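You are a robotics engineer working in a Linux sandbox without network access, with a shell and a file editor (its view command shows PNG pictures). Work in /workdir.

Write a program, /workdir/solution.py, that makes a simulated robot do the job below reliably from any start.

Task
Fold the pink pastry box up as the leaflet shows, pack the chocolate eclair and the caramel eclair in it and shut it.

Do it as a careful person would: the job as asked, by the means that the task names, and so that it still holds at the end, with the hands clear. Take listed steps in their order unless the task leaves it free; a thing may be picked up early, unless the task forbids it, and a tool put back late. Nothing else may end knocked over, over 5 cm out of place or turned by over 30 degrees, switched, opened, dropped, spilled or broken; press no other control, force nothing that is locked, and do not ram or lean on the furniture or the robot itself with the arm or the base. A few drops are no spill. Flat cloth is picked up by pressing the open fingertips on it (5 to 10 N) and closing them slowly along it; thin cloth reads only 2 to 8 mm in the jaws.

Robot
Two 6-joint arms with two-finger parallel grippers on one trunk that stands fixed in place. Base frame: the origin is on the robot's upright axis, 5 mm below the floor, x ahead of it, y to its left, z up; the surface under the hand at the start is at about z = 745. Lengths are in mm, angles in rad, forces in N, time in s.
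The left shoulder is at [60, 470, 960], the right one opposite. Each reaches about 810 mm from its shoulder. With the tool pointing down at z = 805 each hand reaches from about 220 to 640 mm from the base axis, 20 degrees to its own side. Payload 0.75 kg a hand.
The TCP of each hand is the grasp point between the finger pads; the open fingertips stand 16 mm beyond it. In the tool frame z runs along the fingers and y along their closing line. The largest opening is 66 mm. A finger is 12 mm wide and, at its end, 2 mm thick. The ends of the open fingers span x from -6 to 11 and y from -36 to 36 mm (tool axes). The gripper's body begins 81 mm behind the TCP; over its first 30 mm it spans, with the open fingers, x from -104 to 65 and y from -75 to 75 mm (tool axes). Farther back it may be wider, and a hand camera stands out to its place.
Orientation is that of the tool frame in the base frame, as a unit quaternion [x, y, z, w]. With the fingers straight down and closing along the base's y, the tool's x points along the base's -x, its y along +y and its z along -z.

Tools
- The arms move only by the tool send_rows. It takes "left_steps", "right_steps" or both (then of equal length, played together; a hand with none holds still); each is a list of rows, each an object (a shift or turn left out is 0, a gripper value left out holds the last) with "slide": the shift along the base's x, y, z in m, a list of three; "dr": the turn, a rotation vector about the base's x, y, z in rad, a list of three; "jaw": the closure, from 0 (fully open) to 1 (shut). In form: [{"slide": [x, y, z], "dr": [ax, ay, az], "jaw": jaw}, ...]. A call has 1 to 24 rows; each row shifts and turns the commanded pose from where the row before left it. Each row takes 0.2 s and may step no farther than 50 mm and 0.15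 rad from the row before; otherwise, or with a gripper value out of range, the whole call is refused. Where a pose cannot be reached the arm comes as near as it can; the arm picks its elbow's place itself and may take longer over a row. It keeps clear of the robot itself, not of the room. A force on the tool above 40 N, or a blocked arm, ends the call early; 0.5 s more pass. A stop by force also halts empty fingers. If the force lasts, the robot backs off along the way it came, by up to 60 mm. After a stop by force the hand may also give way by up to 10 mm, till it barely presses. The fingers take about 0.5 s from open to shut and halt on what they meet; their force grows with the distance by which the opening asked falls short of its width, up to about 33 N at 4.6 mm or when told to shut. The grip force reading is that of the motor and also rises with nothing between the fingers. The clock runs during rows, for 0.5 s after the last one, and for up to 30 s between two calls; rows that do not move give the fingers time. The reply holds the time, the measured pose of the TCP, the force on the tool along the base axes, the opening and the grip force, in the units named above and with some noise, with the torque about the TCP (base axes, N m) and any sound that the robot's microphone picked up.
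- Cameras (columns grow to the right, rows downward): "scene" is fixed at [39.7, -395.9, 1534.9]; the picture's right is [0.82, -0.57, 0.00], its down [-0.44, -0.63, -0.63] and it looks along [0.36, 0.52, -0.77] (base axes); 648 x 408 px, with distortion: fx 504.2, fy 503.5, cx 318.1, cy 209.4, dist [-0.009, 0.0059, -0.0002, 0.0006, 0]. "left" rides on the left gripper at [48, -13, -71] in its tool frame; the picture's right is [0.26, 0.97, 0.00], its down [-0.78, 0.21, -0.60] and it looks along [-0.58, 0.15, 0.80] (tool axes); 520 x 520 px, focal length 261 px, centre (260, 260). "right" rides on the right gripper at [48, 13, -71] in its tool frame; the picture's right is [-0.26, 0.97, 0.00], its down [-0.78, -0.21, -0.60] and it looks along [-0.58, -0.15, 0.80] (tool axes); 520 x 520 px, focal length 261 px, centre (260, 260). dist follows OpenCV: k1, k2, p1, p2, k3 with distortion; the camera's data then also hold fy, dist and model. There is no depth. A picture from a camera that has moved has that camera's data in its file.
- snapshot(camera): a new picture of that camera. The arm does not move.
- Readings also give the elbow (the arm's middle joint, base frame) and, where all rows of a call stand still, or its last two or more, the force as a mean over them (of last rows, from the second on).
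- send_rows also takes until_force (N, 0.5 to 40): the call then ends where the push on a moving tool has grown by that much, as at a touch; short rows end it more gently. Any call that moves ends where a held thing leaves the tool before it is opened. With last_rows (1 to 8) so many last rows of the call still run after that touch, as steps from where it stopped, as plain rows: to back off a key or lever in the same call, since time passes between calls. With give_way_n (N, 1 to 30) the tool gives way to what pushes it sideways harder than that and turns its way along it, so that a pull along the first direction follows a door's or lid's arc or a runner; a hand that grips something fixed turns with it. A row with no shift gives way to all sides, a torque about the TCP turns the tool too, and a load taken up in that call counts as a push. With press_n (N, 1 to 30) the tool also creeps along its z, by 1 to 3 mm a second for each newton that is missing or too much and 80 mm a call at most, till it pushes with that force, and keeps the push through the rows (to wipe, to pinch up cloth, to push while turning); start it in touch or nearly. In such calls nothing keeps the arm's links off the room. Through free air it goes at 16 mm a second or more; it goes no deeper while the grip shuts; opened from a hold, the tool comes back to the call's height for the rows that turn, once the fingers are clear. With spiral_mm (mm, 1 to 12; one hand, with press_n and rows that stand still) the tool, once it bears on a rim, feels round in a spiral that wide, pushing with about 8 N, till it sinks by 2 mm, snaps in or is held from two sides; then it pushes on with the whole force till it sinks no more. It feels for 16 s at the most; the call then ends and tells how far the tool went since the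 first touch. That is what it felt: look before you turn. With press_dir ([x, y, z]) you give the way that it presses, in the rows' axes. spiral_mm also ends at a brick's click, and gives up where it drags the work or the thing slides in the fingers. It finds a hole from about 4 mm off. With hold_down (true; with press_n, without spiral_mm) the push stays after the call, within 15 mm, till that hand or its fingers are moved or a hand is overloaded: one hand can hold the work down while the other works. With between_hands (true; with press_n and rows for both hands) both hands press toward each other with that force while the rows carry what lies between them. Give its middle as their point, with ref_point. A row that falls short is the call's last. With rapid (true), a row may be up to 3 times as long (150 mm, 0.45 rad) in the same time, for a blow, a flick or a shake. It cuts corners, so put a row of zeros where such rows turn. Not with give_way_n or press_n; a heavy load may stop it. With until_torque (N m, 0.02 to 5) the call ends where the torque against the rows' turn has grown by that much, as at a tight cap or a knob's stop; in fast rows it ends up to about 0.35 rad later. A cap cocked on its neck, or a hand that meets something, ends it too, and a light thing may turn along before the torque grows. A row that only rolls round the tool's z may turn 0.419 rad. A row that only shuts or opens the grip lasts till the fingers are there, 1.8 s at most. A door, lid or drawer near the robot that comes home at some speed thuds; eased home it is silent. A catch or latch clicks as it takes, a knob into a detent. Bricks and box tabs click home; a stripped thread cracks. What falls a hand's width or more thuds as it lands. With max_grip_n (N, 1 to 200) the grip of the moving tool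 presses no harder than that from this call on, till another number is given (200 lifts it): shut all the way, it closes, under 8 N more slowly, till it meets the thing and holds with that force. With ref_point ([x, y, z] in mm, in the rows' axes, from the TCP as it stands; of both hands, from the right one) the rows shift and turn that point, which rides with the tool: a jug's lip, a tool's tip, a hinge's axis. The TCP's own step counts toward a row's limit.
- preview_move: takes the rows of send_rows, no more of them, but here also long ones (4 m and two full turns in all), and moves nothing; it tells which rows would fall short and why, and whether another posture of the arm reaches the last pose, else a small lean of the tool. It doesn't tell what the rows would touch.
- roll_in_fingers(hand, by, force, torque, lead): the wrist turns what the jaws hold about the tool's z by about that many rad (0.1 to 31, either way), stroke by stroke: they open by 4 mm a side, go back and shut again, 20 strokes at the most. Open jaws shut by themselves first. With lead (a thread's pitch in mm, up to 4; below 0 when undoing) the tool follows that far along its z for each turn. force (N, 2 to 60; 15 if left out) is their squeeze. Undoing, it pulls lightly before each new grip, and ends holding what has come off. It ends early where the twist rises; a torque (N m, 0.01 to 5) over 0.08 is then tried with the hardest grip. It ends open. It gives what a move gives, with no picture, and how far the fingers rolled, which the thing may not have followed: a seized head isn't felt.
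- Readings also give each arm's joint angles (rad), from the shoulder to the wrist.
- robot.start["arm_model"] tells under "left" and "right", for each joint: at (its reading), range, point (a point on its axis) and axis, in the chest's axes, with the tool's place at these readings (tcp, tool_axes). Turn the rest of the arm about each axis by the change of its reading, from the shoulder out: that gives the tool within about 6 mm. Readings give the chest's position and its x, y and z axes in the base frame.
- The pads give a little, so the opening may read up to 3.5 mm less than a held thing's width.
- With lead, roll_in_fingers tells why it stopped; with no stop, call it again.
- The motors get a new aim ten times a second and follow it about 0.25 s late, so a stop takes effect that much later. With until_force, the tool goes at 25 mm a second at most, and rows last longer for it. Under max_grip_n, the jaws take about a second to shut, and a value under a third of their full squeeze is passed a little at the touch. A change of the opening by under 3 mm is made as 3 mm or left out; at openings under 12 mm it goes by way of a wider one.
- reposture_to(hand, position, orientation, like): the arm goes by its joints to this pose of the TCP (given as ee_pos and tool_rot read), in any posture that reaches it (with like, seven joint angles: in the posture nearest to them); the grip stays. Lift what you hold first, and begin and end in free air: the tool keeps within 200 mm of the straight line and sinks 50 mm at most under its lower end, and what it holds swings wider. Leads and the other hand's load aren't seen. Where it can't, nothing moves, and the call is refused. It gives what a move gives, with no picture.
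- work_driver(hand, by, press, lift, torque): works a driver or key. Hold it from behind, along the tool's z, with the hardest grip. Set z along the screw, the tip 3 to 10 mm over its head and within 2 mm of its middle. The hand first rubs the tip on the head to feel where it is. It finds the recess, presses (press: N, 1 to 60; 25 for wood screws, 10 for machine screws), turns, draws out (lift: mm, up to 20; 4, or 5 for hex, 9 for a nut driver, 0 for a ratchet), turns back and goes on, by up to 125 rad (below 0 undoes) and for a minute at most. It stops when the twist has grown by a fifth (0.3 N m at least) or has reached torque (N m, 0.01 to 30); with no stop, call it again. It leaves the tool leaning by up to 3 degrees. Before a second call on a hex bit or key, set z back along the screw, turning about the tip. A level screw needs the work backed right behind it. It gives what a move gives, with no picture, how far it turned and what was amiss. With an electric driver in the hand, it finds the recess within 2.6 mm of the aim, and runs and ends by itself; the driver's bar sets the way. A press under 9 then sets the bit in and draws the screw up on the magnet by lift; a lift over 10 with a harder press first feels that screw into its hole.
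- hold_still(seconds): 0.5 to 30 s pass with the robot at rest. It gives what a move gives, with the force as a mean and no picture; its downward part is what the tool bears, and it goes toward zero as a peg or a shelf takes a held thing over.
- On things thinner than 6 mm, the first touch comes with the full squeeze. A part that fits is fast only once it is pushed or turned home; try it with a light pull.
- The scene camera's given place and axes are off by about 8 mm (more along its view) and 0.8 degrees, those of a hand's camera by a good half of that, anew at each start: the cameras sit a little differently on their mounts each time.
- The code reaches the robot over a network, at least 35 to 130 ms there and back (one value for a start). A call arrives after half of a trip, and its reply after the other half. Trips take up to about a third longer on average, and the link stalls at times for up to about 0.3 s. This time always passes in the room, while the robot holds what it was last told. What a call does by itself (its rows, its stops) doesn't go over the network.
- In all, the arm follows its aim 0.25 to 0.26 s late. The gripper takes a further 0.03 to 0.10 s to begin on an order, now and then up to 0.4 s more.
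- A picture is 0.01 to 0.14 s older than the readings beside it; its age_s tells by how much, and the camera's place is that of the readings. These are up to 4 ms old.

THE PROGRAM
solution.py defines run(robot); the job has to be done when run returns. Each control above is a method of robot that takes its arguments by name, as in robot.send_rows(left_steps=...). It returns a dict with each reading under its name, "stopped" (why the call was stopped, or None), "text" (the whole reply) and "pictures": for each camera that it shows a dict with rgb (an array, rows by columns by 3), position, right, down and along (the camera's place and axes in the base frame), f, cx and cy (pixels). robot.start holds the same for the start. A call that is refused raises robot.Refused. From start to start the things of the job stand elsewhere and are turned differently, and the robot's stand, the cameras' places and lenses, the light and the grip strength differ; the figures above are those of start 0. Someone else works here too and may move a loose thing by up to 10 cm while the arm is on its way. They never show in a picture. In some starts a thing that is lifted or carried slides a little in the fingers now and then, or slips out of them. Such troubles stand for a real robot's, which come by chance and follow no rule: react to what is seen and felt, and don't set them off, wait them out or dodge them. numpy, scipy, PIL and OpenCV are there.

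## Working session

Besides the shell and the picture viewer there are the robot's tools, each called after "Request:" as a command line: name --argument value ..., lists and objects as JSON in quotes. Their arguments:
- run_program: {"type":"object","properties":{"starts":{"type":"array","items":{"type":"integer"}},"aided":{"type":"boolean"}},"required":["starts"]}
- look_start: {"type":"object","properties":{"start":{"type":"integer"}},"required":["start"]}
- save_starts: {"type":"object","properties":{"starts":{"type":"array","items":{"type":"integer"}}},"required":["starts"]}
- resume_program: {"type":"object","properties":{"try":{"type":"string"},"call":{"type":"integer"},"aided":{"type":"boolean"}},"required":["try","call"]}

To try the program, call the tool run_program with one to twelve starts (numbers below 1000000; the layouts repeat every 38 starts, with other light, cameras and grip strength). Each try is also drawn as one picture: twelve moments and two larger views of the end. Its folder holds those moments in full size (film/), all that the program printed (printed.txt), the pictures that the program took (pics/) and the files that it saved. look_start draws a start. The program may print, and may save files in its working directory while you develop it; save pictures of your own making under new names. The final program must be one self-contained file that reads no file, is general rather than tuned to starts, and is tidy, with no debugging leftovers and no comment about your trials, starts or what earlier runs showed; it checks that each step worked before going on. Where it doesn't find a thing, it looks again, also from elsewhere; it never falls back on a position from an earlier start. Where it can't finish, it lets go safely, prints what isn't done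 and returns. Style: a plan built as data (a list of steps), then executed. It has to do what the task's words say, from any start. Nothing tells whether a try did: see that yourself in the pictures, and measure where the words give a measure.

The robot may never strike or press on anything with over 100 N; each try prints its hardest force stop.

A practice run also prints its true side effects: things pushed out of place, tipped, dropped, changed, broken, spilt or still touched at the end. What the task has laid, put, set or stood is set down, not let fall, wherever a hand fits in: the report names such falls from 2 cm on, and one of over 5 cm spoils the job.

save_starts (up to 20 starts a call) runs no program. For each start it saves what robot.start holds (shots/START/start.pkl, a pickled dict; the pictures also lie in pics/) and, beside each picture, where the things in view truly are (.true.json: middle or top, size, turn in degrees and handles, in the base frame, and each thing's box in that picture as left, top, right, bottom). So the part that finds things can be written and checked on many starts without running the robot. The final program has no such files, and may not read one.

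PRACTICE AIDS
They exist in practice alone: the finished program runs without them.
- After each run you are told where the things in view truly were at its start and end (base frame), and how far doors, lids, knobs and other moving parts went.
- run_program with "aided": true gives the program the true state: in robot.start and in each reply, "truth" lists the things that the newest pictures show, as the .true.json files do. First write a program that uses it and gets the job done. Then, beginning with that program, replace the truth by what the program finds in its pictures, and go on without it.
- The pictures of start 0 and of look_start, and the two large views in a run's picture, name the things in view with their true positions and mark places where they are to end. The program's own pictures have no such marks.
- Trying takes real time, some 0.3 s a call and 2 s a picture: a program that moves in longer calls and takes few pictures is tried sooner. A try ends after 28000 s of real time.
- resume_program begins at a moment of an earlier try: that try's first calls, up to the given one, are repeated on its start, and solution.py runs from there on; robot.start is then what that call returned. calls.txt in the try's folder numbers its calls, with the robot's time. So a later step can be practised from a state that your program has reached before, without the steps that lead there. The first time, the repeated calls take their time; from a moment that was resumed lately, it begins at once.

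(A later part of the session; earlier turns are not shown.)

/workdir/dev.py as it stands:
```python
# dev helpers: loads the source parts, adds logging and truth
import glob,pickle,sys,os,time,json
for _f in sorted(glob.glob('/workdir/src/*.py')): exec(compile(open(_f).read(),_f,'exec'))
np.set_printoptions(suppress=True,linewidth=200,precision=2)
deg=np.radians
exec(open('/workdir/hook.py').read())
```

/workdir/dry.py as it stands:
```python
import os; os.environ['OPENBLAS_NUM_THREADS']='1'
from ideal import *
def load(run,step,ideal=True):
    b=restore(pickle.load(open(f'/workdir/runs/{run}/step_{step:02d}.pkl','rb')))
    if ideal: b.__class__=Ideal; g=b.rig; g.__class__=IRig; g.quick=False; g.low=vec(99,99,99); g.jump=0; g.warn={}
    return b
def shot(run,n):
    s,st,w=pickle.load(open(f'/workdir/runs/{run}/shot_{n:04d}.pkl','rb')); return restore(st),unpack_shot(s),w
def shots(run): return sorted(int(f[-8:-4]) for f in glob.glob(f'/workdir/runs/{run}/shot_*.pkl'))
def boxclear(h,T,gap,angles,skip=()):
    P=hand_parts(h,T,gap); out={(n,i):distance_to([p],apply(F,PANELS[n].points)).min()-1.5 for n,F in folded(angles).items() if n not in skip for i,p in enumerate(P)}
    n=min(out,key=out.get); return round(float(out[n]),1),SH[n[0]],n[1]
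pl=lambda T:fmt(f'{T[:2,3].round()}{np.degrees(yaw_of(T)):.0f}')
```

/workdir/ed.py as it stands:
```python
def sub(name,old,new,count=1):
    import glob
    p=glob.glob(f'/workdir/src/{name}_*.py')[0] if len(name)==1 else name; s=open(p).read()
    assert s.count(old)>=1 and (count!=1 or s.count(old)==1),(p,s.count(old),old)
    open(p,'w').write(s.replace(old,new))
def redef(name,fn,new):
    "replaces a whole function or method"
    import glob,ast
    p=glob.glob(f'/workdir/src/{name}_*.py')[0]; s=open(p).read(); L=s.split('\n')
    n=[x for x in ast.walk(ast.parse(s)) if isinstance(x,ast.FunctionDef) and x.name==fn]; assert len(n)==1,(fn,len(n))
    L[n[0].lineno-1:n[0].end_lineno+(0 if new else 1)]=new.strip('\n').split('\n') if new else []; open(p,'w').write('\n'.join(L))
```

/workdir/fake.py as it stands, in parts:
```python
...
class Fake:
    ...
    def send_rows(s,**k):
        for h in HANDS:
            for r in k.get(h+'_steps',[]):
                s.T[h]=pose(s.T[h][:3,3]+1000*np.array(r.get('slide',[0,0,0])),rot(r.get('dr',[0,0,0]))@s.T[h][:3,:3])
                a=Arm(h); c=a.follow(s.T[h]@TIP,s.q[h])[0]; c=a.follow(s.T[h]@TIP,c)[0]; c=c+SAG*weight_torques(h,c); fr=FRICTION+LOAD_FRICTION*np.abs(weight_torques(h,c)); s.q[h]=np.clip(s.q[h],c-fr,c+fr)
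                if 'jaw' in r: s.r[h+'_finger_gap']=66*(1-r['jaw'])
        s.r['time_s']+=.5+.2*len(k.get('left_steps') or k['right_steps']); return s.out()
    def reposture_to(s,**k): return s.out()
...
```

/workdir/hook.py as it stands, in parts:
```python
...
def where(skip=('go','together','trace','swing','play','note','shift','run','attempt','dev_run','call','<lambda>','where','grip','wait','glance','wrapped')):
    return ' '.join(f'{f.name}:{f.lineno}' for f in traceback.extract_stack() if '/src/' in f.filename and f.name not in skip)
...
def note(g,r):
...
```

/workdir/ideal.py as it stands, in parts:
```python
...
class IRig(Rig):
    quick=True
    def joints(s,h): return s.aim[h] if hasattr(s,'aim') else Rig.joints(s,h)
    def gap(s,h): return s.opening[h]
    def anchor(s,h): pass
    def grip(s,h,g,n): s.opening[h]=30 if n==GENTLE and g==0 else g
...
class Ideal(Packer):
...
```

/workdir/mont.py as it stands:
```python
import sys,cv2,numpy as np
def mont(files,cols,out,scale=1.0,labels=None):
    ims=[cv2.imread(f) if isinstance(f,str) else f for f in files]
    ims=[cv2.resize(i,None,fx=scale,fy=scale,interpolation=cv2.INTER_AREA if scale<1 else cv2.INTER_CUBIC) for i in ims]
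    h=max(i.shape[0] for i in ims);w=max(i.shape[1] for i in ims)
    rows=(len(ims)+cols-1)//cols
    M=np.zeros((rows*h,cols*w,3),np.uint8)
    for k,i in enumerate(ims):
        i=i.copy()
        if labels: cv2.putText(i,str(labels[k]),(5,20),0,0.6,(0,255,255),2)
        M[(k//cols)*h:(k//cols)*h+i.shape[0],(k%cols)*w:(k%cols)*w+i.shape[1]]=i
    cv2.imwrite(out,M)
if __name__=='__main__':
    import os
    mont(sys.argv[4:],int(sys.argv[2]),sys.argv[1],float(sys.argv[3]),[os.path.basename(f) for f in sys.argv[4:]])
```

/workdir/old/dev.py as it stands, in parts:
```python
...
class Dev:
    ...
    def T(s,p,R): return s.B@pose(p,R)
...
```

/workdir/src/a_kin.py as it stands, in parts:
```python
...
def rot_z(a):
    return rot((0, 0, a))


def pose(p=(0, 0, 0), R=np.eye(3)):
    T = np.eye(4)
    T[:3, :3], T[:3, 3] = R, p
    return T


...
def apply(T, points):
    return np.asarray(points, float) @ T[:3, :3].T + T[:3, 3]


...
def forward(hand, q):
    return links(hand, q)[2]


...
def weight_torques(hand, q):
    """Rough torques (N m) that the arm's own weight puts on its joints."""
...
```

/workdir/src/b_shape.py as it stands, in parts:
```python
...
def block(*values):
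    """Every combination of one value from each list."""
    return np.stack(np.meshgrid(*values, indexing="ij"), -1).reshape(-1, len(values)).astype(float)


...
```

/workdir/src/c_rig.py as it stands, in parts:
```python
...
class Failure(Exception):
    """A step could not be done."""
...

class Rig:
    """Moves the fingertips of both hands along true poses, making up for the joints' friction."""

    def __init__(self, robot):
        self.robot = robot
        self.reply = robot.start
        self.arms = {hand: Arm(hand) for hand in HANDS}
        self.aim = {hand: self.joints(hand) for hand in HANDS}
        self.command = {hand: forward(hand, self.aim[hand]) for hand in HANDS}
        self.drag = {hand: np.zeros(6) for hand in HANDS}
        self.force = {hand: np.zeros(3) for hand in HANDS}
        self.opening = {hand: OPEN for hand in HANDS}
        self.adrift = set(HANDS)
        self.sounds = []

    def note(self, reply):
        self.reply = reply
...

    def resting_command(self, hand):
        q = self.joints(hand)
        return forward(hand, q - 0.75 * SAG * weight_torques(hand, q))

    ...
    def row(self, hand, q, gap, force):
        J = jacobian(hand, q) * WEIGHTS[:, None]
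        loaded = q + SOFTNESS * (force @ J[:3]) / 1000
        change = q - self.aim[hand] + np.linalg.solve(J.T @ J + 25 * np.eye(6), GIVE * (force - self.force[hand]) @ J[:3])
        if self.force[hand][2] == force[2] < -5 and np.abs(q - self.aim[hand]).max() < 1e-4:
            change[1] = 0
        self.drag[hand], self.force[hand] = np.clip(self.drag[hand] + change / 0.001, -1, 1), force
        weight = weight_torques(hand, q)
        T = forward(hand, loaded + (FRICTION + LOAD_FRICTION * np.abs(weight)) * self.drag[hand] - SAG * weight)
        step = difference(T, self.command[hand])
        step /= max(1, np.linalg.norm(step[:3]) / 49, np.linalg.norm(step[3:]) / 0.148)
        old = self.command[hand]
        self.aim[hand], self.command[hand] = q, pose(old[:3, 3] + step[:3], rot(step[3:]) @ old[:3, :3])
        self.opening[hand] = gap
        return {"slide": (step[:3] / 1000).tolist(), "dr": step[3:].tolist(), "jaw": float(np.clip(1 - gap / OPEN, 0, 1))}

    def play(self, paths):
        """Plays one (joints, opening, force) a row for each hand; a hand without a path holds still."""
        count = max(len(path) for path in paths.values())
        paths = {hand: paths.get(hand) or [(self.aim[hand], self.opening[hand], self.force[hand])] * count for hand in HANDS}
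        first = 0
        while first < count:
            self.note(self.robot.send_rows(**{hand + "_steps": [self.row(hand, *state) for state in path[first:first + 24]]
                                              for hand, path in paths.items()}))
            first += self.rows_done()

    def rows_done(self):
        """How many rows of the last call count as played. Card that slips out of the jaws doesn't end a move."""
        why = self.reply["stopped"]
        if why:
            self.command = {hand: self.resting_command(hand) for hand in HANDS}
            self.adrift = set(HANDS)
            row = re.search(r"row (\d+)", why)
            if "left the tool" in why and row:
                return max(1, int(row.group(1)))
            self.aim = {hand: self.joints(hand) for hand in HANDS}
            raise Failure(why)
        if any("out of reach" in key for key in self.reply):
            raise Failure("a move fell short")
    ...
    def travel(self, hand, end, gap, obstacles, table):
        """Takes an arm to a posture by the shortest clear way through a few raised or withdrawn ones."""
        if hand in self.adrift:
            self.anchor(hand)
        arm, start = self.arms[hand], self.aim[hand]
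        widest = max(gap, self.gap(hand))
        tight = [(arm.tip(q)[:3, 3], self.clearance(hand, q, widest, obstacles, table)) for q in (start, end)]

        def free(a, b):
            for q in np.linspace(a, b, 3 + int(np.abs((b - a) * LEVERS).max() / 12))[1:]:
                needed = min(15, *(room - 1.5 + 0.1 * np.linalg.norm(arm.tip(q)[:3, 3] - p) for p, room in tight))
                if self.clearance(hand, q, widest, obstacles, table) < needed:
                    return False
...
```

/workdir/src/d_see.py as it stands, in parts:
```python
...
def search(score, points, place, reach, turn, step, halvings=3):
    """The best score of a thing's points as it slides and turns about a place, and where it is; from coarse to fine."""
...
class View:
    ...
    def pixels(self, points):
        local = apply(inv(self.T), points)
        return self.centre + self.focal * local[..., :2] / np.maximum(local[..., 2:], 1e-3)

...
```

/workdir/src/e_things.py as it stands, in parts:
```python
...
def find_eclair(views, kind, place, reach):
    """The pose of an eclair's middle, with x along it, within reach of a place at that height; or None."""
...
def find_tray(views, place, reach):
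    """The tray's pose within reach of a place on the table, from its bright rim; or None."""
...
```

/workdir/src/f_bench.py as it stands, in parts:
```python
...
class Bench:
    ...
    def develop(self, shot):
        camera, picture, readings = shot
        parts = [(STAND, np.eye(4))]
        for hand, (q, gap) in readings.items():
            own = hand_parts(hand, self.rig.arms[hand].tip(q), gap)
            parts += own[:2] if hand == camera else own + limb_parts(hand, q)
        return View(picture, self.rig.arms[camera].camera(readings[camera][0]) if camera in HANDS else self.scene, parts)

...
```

```bash
cd /workdir && for x in 15:117 28:190 33:91 33:103; do grep -h -B1 -A3 "^#${x#*:} t" runs/060_start${x%:*}/log.txt | cut -c1-200 | sed 's/ F\[[^]]*\]//g; s/travel:57 travel:212//' | grep -v "FAIL\|out of reach"; done; python3 - <<'E'
from dry import *
for s,step in((15,5),(28,6),(33,4)):
    b=load(f'060_start{s}',step); print(s,pl(b.place),*map(pl,b.places.values())); _p=IRig.play
    def play(g,paths):
        for h,p in paths.items():
            Q=np.array([g.aim[h]]+[x[0] for x in p]); i=np.abs(Q[:,4]).argmin(); m=np.minimum(Q-JOINT_LOW,JOINT_HIGH-Q).min()
            if abs(Q[i,4])<.15 or m<.1 or Q[:,2].min()<.5: pr(' ',where(),h,len(p),'row',i,Q[i],'end',Q[-1],round(m,2),Q[:,2].min().round(2))
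        _p(g,paths)
    IRig.play=play; Ideal.shoot=lambda *a:0; Ideal.measure=lambda *a:1/0
    try: PLAN[step].action(b,*PLAN[step].arguments)
    except Exception as e: print(e)
    IRig.play=_p
E
```

```text
#115 t212 survey:100 peer:69  | r[93 59 90] e[0.9 -0.3 -0.9] g65.9
#117 t214 survey:101 stand_by:94  | r[185 142 202] e[-82.4 195.8 -42] g65.9
#118 t215 recover:45 withdraw:163 |
look#189 raise_back:76 grip_wing:54 look:167 0s sh0.77 n108 moved[1 -1]-0 err[4 3]-0
#190 t343 raise_back:76 grip_wing:57 reach:57  | l[-148 318 82] e[-25.6 153.5 44.8] g39.9
#191 t344 recover:45 withdraw:163 |
#90 t172 slide_blank:174  | r[151 2 22] e[1.3 2.1 1] g0.0
#91 t174 slide_blank:175 | l[-134 -2 5] e[-14.4 7.4 -30] g0.0 r[166 33 5] e[-7 -23.7 -30.1] g0.0 box[315 27 -86 0] d[16 16]
#92 t174 recover:45 withdraw:163 |
recovery [None, None]
#103 t190 slide_blank:174  | l[-176 30 22] e[-26.4 29.9 1.2] g0.0
15 [350 60]-80 [345 60]-82 [395 95]-92 [360 0]-90 [352 0]-90 [380 0]-91
survey:100 peer:69 travel:57 travel:212 left 16 row 12 [0.9 0.31 2.22 1.19 0.01 1.24] end [0.99 0.3 2.19 1.03 -0.18 1.76] 0.8 2.19
survey:100 peer:69 travel:57 travel:212 left 28 row 6 [0.91 0.34 2.13 0.97 0.01 0.97] end [0.62 0.47 1.89 0.75 0.67 -1.77] 0.75 1.89
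survey:100 peer:69 travel:57 travel:212 left 7 row 5 [0.88 0.39 2.18 0.76 -0.02 -1.98] end [0.93 0.37 2.23 0.76 -0.16 -2.02] 0.75 1.89
survey:101 stand_by:94 travel:57 travel:212 left 27 row 8 [0.47 0.19 2.11 -1 -0.02 -1.18] end [0.48 -0.27 2.06 0.18 1.19 -0.21] 0.83 2.06
survey:100 peer:69 travel:57 travel:212 right 12 row 8 [1.02 0.55 1.77 1.91 0.03 0.43] end [1.11 0.55 1.73 2 -0.19 0.77] 0.66 1.73
survey:100 peer:69 travel:57 travel:212 right 28 row 5 [1.06 0.59 1.66 1.74 -0.01 0.36] end [0.83 0.74 1.36 0.57 0.79 -1.45] 0.48 1.36
survey:100 peer:69 travel:57 travel:212 right 13 row 3 [0.98 0.6 1.75 -1.26 -0.01 -0.43] end [0.71 0.62 1.69 -1.77 -0.56 -1.2] 0.6 1.69
survey:101 stand_by:94 travel:57 travel:212 right 26 row 9 [0.7 0.34 1.79 -1.05 0.02 -0.85] end [0.67 -0.16 1.98 0.25 1.03 -0.22] 0.6 1.69
division by zero
28 [339 88]-81 [335 88]-82 [400 135]-94 [360 0]-90 [352 0]-90 [380 0]-91
raise_back:76 grip_wing:53 pin_down:88 reach:57 travel:57 travel:212 right 10 row 6 [1.01 0.75 1.54 0.21 0.05 -0.11] end [1.12 0.7 1.88 0.15 -0.32 -0.02] 0.17 0.96
raise_back:76 grip_wing:57 reach:57 travel:57 travel:212 left 20 row 11 [0.31 0.63 1.71 -1.02 -0.04 1.57] end [0.19 0.68 1.85 -1.86 -0.79 2.37] 0.55 1.52
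raise_back:85 reach:57 travel:57 travel:212 right 13 row 3 [0.83 0.51 1.96 -0.13 0 0.28] end [0.7 0.75 1.25 0.69 1.17 0.12] 0.47 1.25
raise_back:87 right 10 row 10 [0.87 1.1 0.82 0.68 1.13 0.31] end [0.87 1.1 0.82 0.68 1.13 0.31] 0.1 0.72
raise_back:91 right 10 row 0 [0.88 1.08 0.89 0.7 1.08 0.27] end [0.78 1.18 0.75 0.98 1.17 0.03] 0.04 0.67
raise_back:94 right 7 row 0 [0.78 1.18 0.75 0.98 1.17 0.03] end [0.51 0.96 1.14 0.96 1.28 -0.25] 0.04 0.75
raise_back:101 look:173 peer:69 travel:57 travel:212 left 25 row 14 [0.49 0.17 1.94 -0.94 0.03 1.49] end [0.87 0.17 1.85 -0.12 0.82 1.33] 0.32 1.72
33 [290 178]-101 [320 20]-80 [395 50]-90 [360 0]-90 [352 0]-90 [380 0]-91
slide_blank:174 travel:57 travel:212 left 14 row 10 [0.46 0.13 2.54 -0.13 -0.02 0.08] end [0.46 0.25 2.69 -0.23 -0.36 0.15] 0.42 2.06
slide_blank:177 left 11 row 6 [0.81 -0.15 2.75 1.24 -0.11 -1] end [0.89 -0.28 2.76 2.19 -0.23 -1.9] 0.34 2.58
slide_blank:172 stand_by:94 travel:57 travel:212 left 19 row 3 [0.82 -0.28 2.65 1.86 -0 -1.61] end [0.48 -0.27 2.06 0.24 1.11 -0.16] 0.34 2.06
slide_blank:174 travel:57 travel:212 left 13 row 9 [0.62 0.14 2.46 -0.1 0.05 0.09] end [0.67 0.28 2.6 -0.21 -0.3 0.17] 0.51 2.06
slide_blank:175 left 17 row 17 [0.91 0.28 2.43 0.46 -0.15 -0.29] end [0.91 0.28 2.43 0.46 -0.15 -0.29] 0.51 2.42
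slide_blank:177 left 10 row 8 [0.88 -0.11 2.63 0.65 0.02 -0.5] end [0.87 -0.14 2.61 0.24 0.1 -0.1] 0.47 2.43
slide_blank:172 stand_by:94 travel:57 travel:212 left 9 row 0 [0.87 -0.14 2.61 0.24 0.1 -0.1] end [0.48 -0.27 2.06 0.24 1.11 -0.16] 0.49 2.06
slide_blank:174 travel:57 travel:212 left 12 row 9 [0.78 0.22 2.38 -0.06 0.03 0.09] end [0.84 0.33 2.45 -0.12 -0.2 0.15] 0.65 2.06
slide_blank:174 travel:57 travel:212 right 14 row 13 [1.02 0.46 2.17 1.16 -0.03 -1.12] end [1.02 0.46 2.17 1.16 -0.03 -1.12] 0.76 1.98
slide_blank:175 left 13 row 13 [0.94 0.31 2.37 0.24 -0.11 -0.13] end [0.94 0.31 2.37 0.24 -0.11 -0.13] 0.65 2.37
slide_blank:175 right 13 row 6 [0.93 0.51 2.13 0.86 -0 -0.89] end [0.84 0.43 2.14 1.04 0.07 -1.15] 0.7 2.1
slide_blank:177 left 8 row 5 [0.93 0.06 2.5 0.2 0.01 -0.1] end [0.95 -0.1 2.55 -0.11 0.13 0.23] 0.56 2.37
slide_blank:177 right 8 row 0 [0.84 0.43 2.14 1.04 0.07 -1.15] end [0.82 0.08 2.33 0.27 0.22 -0.39] 0.77 2.14
```

```bash
cd /workdir && python3 - <<'E'
from ed import *
redef('c','anchor','''
    def anchor(self, hand, q, T):
        """Gives the arm an absolute command, so that the rows that follow start from a known pose."""
        self.note(self.robot.reposture_to(hand=hand, position=T[:3, 3].tolist(), like=np.insert(q, 2, 0).tolist(),
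                                          orientation=Rotation.from_matrix(T[:3, :3]).as_quat().tolist()))
        self.aim[hand], self.command[hand] = q, T
        self.adrift.discard(hand)

    def lose_track(self):
        for hand in HANDS:
            q = self.aim[hand] = self.joints(hand)
            self.command[hand] = forward(hand, q - 0.75 * SAG * weight_torques(hand, q))
            self.adrift.add(hand)
''')
redef('c','resting_command','')
redef('c','play','''
    def play(self, paths):
        """Plays one (joints, opening, force) a row for each hand; a hand without a path holds still."""
        moving, count = list(paths), max(len(path) for path in paths.values())
        paths = {hand: paths.get(hand) or [(self.aim[hand], self.opening[hand], self.force[hand])] * count for hand in HANDS}
        done = 0
        while done < count:
            rows = {hand: [(self.row(hand, *state), self.aim[hand], self.command[hand]) for state in path[done:done + 24]]
                    for hand, path in paths.items()}
            self.note(self.robot.send_rows(**{hand + "_steps": [row[0] for row in rows[hand]] for hand in HANDS}))
            short = [row_number(value) for key, value in self.reply.items() if "out of reach" in key]
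            if self.reply["stopped"]:
                done += self.rows_before_stop()
            elif short:
                # A row through a straight wrist can fall short; the arm gets past it by its joints.
                self.adrift.update(moving)
                for hand in moving:
                    self.anchor(hand, *rows[hand][min(short) - 1][1:])
                done += min(short)
            else:
                done += 24
''')
redef('c','rows_done','''
    def rows_before_stop(self):
        """Card that slips out of the jaws doesn't end a move; any other stop does."""
        why = self.reply["stopped"]
        self.lose_track()
        if "left the tool" not in why:
            raise Failure(why)
        return row_number(why)
''')
sub('c','''        self.rows_done()
''','''        if self.reply["stopped"]:
            self.rows_before_stop()
''')
sub('c','''        self.opening[hand] = gap
        self.note(self.robot.send_rows(**{hand + "_steps": [{"jaw": float(1 - gap / OPEN)}]}''','''        self.opening[hand] = gap
        self.note(self.robot.send_rows(**{hand + "_steps": [{"jaw": closure(gap)}]}''')
sub('c','"jaw": float(np.clip(1 - gap / OPEN, 0, 1))}','"jaw": closure(gap)}')
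sub('c','''class Rig:''','''def closure(gap):
    return float(np.clip(1 - gap / OPEN, 0, 1))


def row_number(text):
    found = re.search(r"rows? (\\d+)", str(text))
    return max(1, int(found.group(1))) if found else 1


class Rig:''')
sub('c','''        self.aim = {hand: self.joints(hand) for hand in HANDS}
        self.command = {hand: forward(hand, self.aim[hand]) for hand in HANDS}
''','''        self.aim, self.command, self.adrift = {}, {}, set()
''')
sub('c','''        self.adrift = set(HANDS)
        self.sounds = []
''','''        self.sounds = []
        self.lose_track()
''')
sub('c','''        if hand in self.adrift:
            self.anchor(hand)
''','''        if hand in self.adrift:
            self.anchor(hand, *self.at_rest(hand))
''')
redef('c','lose_track','''
    def at_rest(self, hand):
        """The joint readings, and the command that keeps the arm there."""
        q = self.joints(hand)
        return q, forward(hand, q - 0.75 * SAG * weight_torques(hand, q))

    def lose_track(self, hands=HANDS):
        for hand in hands:
            self.aim[hand], self.command[hand] = self.at_rest(hand)
            self.adrift.add(hand)
''')
sub('c','self.adrift.update(moving)','self.lose_track(moving)')
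sub('ideal.py','def anchor(s,h): pass','def anchor(s,*a): pass')
sub('ideal.py',"if hasattr(s,'aim')","if h in s.aim")
E
python3 - <<'E'
from dry import *
from mont import mont
ims=[];lab=[]
for s,k in((2,(1,3)),(32,(1,3)),(3,(3,5)),(37,(2,4))):
    run=f'060_start{s}'; L=[n for n in shots(run) if 'look_at_tray' in pickle.load(open(f'runs/{run}/shot_{n:04d}.pkl','rb'))[2]]
    for i,n in enumerate(L[:7]):
        b,sh,w=shot(run,n); v=b.develop(sh); t=THINGS.get('white eclair tray'); f=find_tray([v],b.tray,50); pr(s,n,pl(b.tray),t and (t['centre'],t['yaw']),f is not None and pl(f))
        if i in k:
            im=np.ascontiguousarray(sh[1]['rgb'][...,::-1])
            for T,c in((b.tray,(0,0,255)),(f,(0,255,0))):
                if T is not None: cv2.polylines(im,[v.pixels(apply(T,vec((-85,-80,6),(85,-80,6),(85,80,6),(-85,80,6)))).astype(np.int32)],True,c)
            ims.append(im); lab.append(f'{s} {n}')
mont(ims,4,'v/a.png',.6,lab)
E
```

```text
2 45 [590 -143]0 ([556.0, -127.0, 743.0], -42.0) False
2 47 [590 -143]0 ([556.0, -127.0, 743.0], -42.0) False
2 49 [590 -143]0 ([556.0, -127.0, 743.0], -42.0) False
2 51 [590 -143]0 ([556.0, -127.0, 743.0], -42.0) False
2 53 [590 -143]0 ([556.0, -127.0, 743.0], -42.0) False
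2 66 [590 -144]0 ([556.0, -127.0, 743.0], -42.0) False
2 68 [590 -144]0 ([556.0, -127.0, 743.0], -42.0) False
32 48 [250 -151]0 ([279.0, -178.0, 737.0], 132.0) False
32 50 [250 -151]0 ([279.0, -178.0, 737.0], 132.0) False
32 52 [250 -151]0 ([279.0, -178.0, 737.0], 132.0) False
32 54 [250 -151]0 ([279.0, -178.0, 737.0], 132.0) False
32 56 [250 -151]0 ([279.0, -178.0, 737.0], 132.0) False
32 65 [252 -143]0 ([279.0, -178.0, 737.0], 132.0) False
32 67 [252 -143]0 ([279.0, -178.0, 737.0], 132.0) False
3 45 [499 -14]0 ([510.0, -46.0, 751.0], 112.0) [517 -47]-68
3 47 [517 -47]-68 ([510.0, -46.0, 751.0], 112.0) False
3 49 [517 -47]-68 ([510.0, -46.0, 751.0], 112.0) False
3 51 [517 -47]-68 ([510.0, -46.0, 751.0], 112.0) [517 -46]-68
3 60 [517 -46]-68 ([510.0, -46.0, 751.0], 112.0) [518 -47]-68
3 67 [518 -197]-68 ([511.0, -195.0, 751.0], 112.0) False
3 69 [518 -197]-68 ([511.0, -195.0, 751.0], 112.0) False
37 45 [574 -27]0 ([565.0, -63.0, 742.0], 66.0) [557 -60]-24
37 47 [557 -60]-24 ([565.0, -63.0, 742.0], 66.0) [561 -68]-114
37 56 [561 -68]-114 ([565.0, -63.0, 742.0], 66.0) [557 -60]156
37 72 [557 -60]156 ([565.0, -63.0, 742.0], 66.0) [556 -59]156
```

View /workdir/v/a.png

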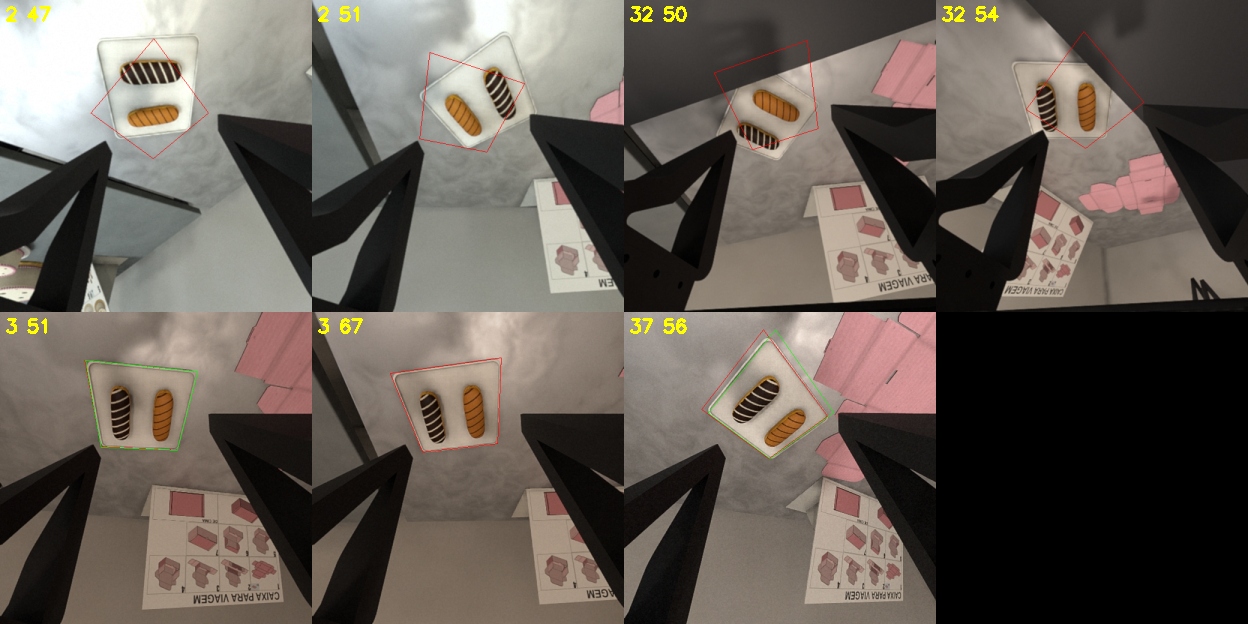

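```bash
cd /workdir && cat > trayset.py <<'E'
from dry import *
out=[]
for d in sorted(glob.glob('runs/06*')+glob.glob('runs/057*')):
    run=d[5:]; L=[n for n in shots(run) if 'look_at_tray' in pickle.load(open(f'{d}/shot_{n:04d}.pkl','rb'))[2]]
    for n in L[:4]+L[4:][-1:]:
        b,sh,w=shot(run,n); v=b.develop(sh); E=[find_eclair([v],k,pose((*b.tray[:2,3],b.height+16.5)),100) for k in KINDS]
        if all(e is not None for e in E):
            a,c=E[0][:3,3],E[1][:3,3]; T=pose((*(a+c)[:2]/2,b.height),rot_z(np.arctan2(*(a-c)[1::-1]))); out.append((run,n,T,E))
        else: print(run,n,[e is None for e in E])
pickle.dump(out,open('trayset.pkl','wb')); print(len(out))
E
python3 trayset.py; python3 - <<'E'
from dry import *
from mont import mont
S=pickle.load(open('trayset.pkl','rb')); ims=[];seen=set()
for run,n,T,E in S:
    if run in seen: continue
    seen.add(run); b,sh,w=shot(run,n); v=b.develop(sh); g=np.arange(-105,105,.7)
    px=v.pixels(apply(T,block(g,g,(6,)))).reshape(len(g),len(g),2).astype(np.float32); im=cv2.remap(sh[1]['rgb'],px,None,cv2.INTER_CUBIC)[...,::-1].astype(float)
    ims.append(np.clip(170+(im/np.median(im)-1)*350,0,255).astype(np.uint8))
mont(ims[:8],4,'v/a.png')
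E
```

```text
69
```

View /workdir/v/a.png

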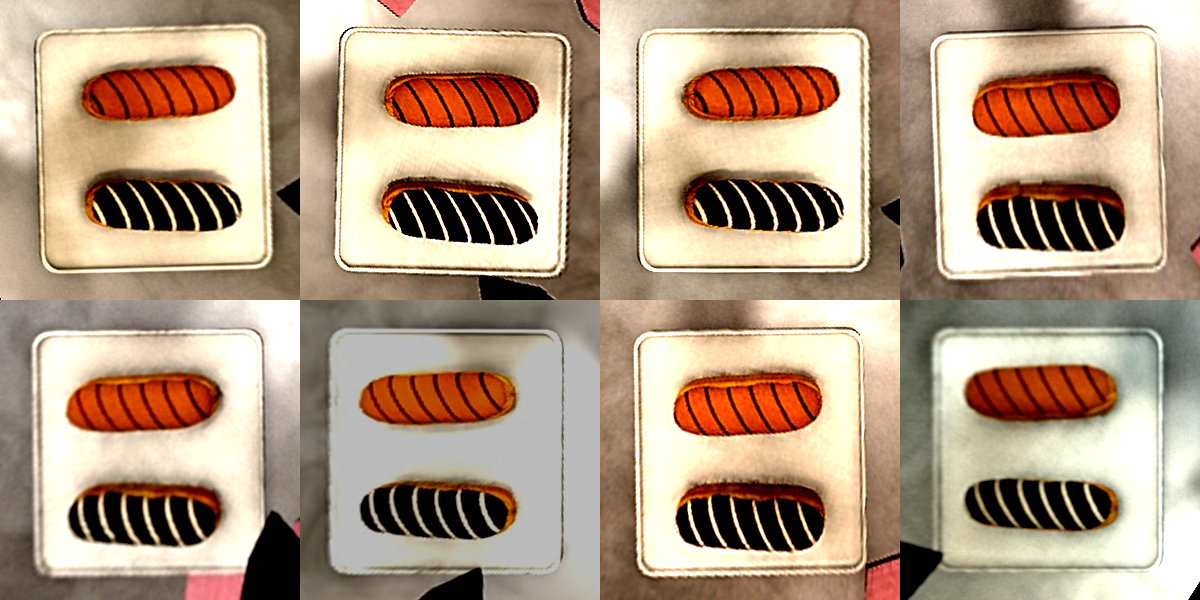

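```bash
cd /workdir && ls && wc -l src/*.py
```

```text
__pycache__
a0.txt
a1.txt
arr.py
cal.pkl
calls.py
dev.py
dev0.py
dry.py
ed.py
f1.txt
f2.txt
fake.py
feas.py
fing.pkl
fing.py
flat.pkl
flat.py
flat2.py
hook.py
ideal.py
ids.pkl
jq.py
last.sh
lay.py
mkcal.py
mont.py
old
pics
prims.py
rect.py
runs
shots
solution.py
src
start0
stub.sh
sumr.sh
t1.py
top.py
trayset.pkl
trayset.py
v
  233 src/a_kin.py
   57 src/b_shape.py
   57 src/b_tbox.py
  234 src/c_rig.py
  233 src/d_see.py
  109 src/e_things.py
  213 src/f_bench.py
  168 src/g_hands.py
  180 src/h_arrange.py
  313 src/i_fold.py
   64 src/j_pack.py
   59 src/k_plan.py
 1920 total
```

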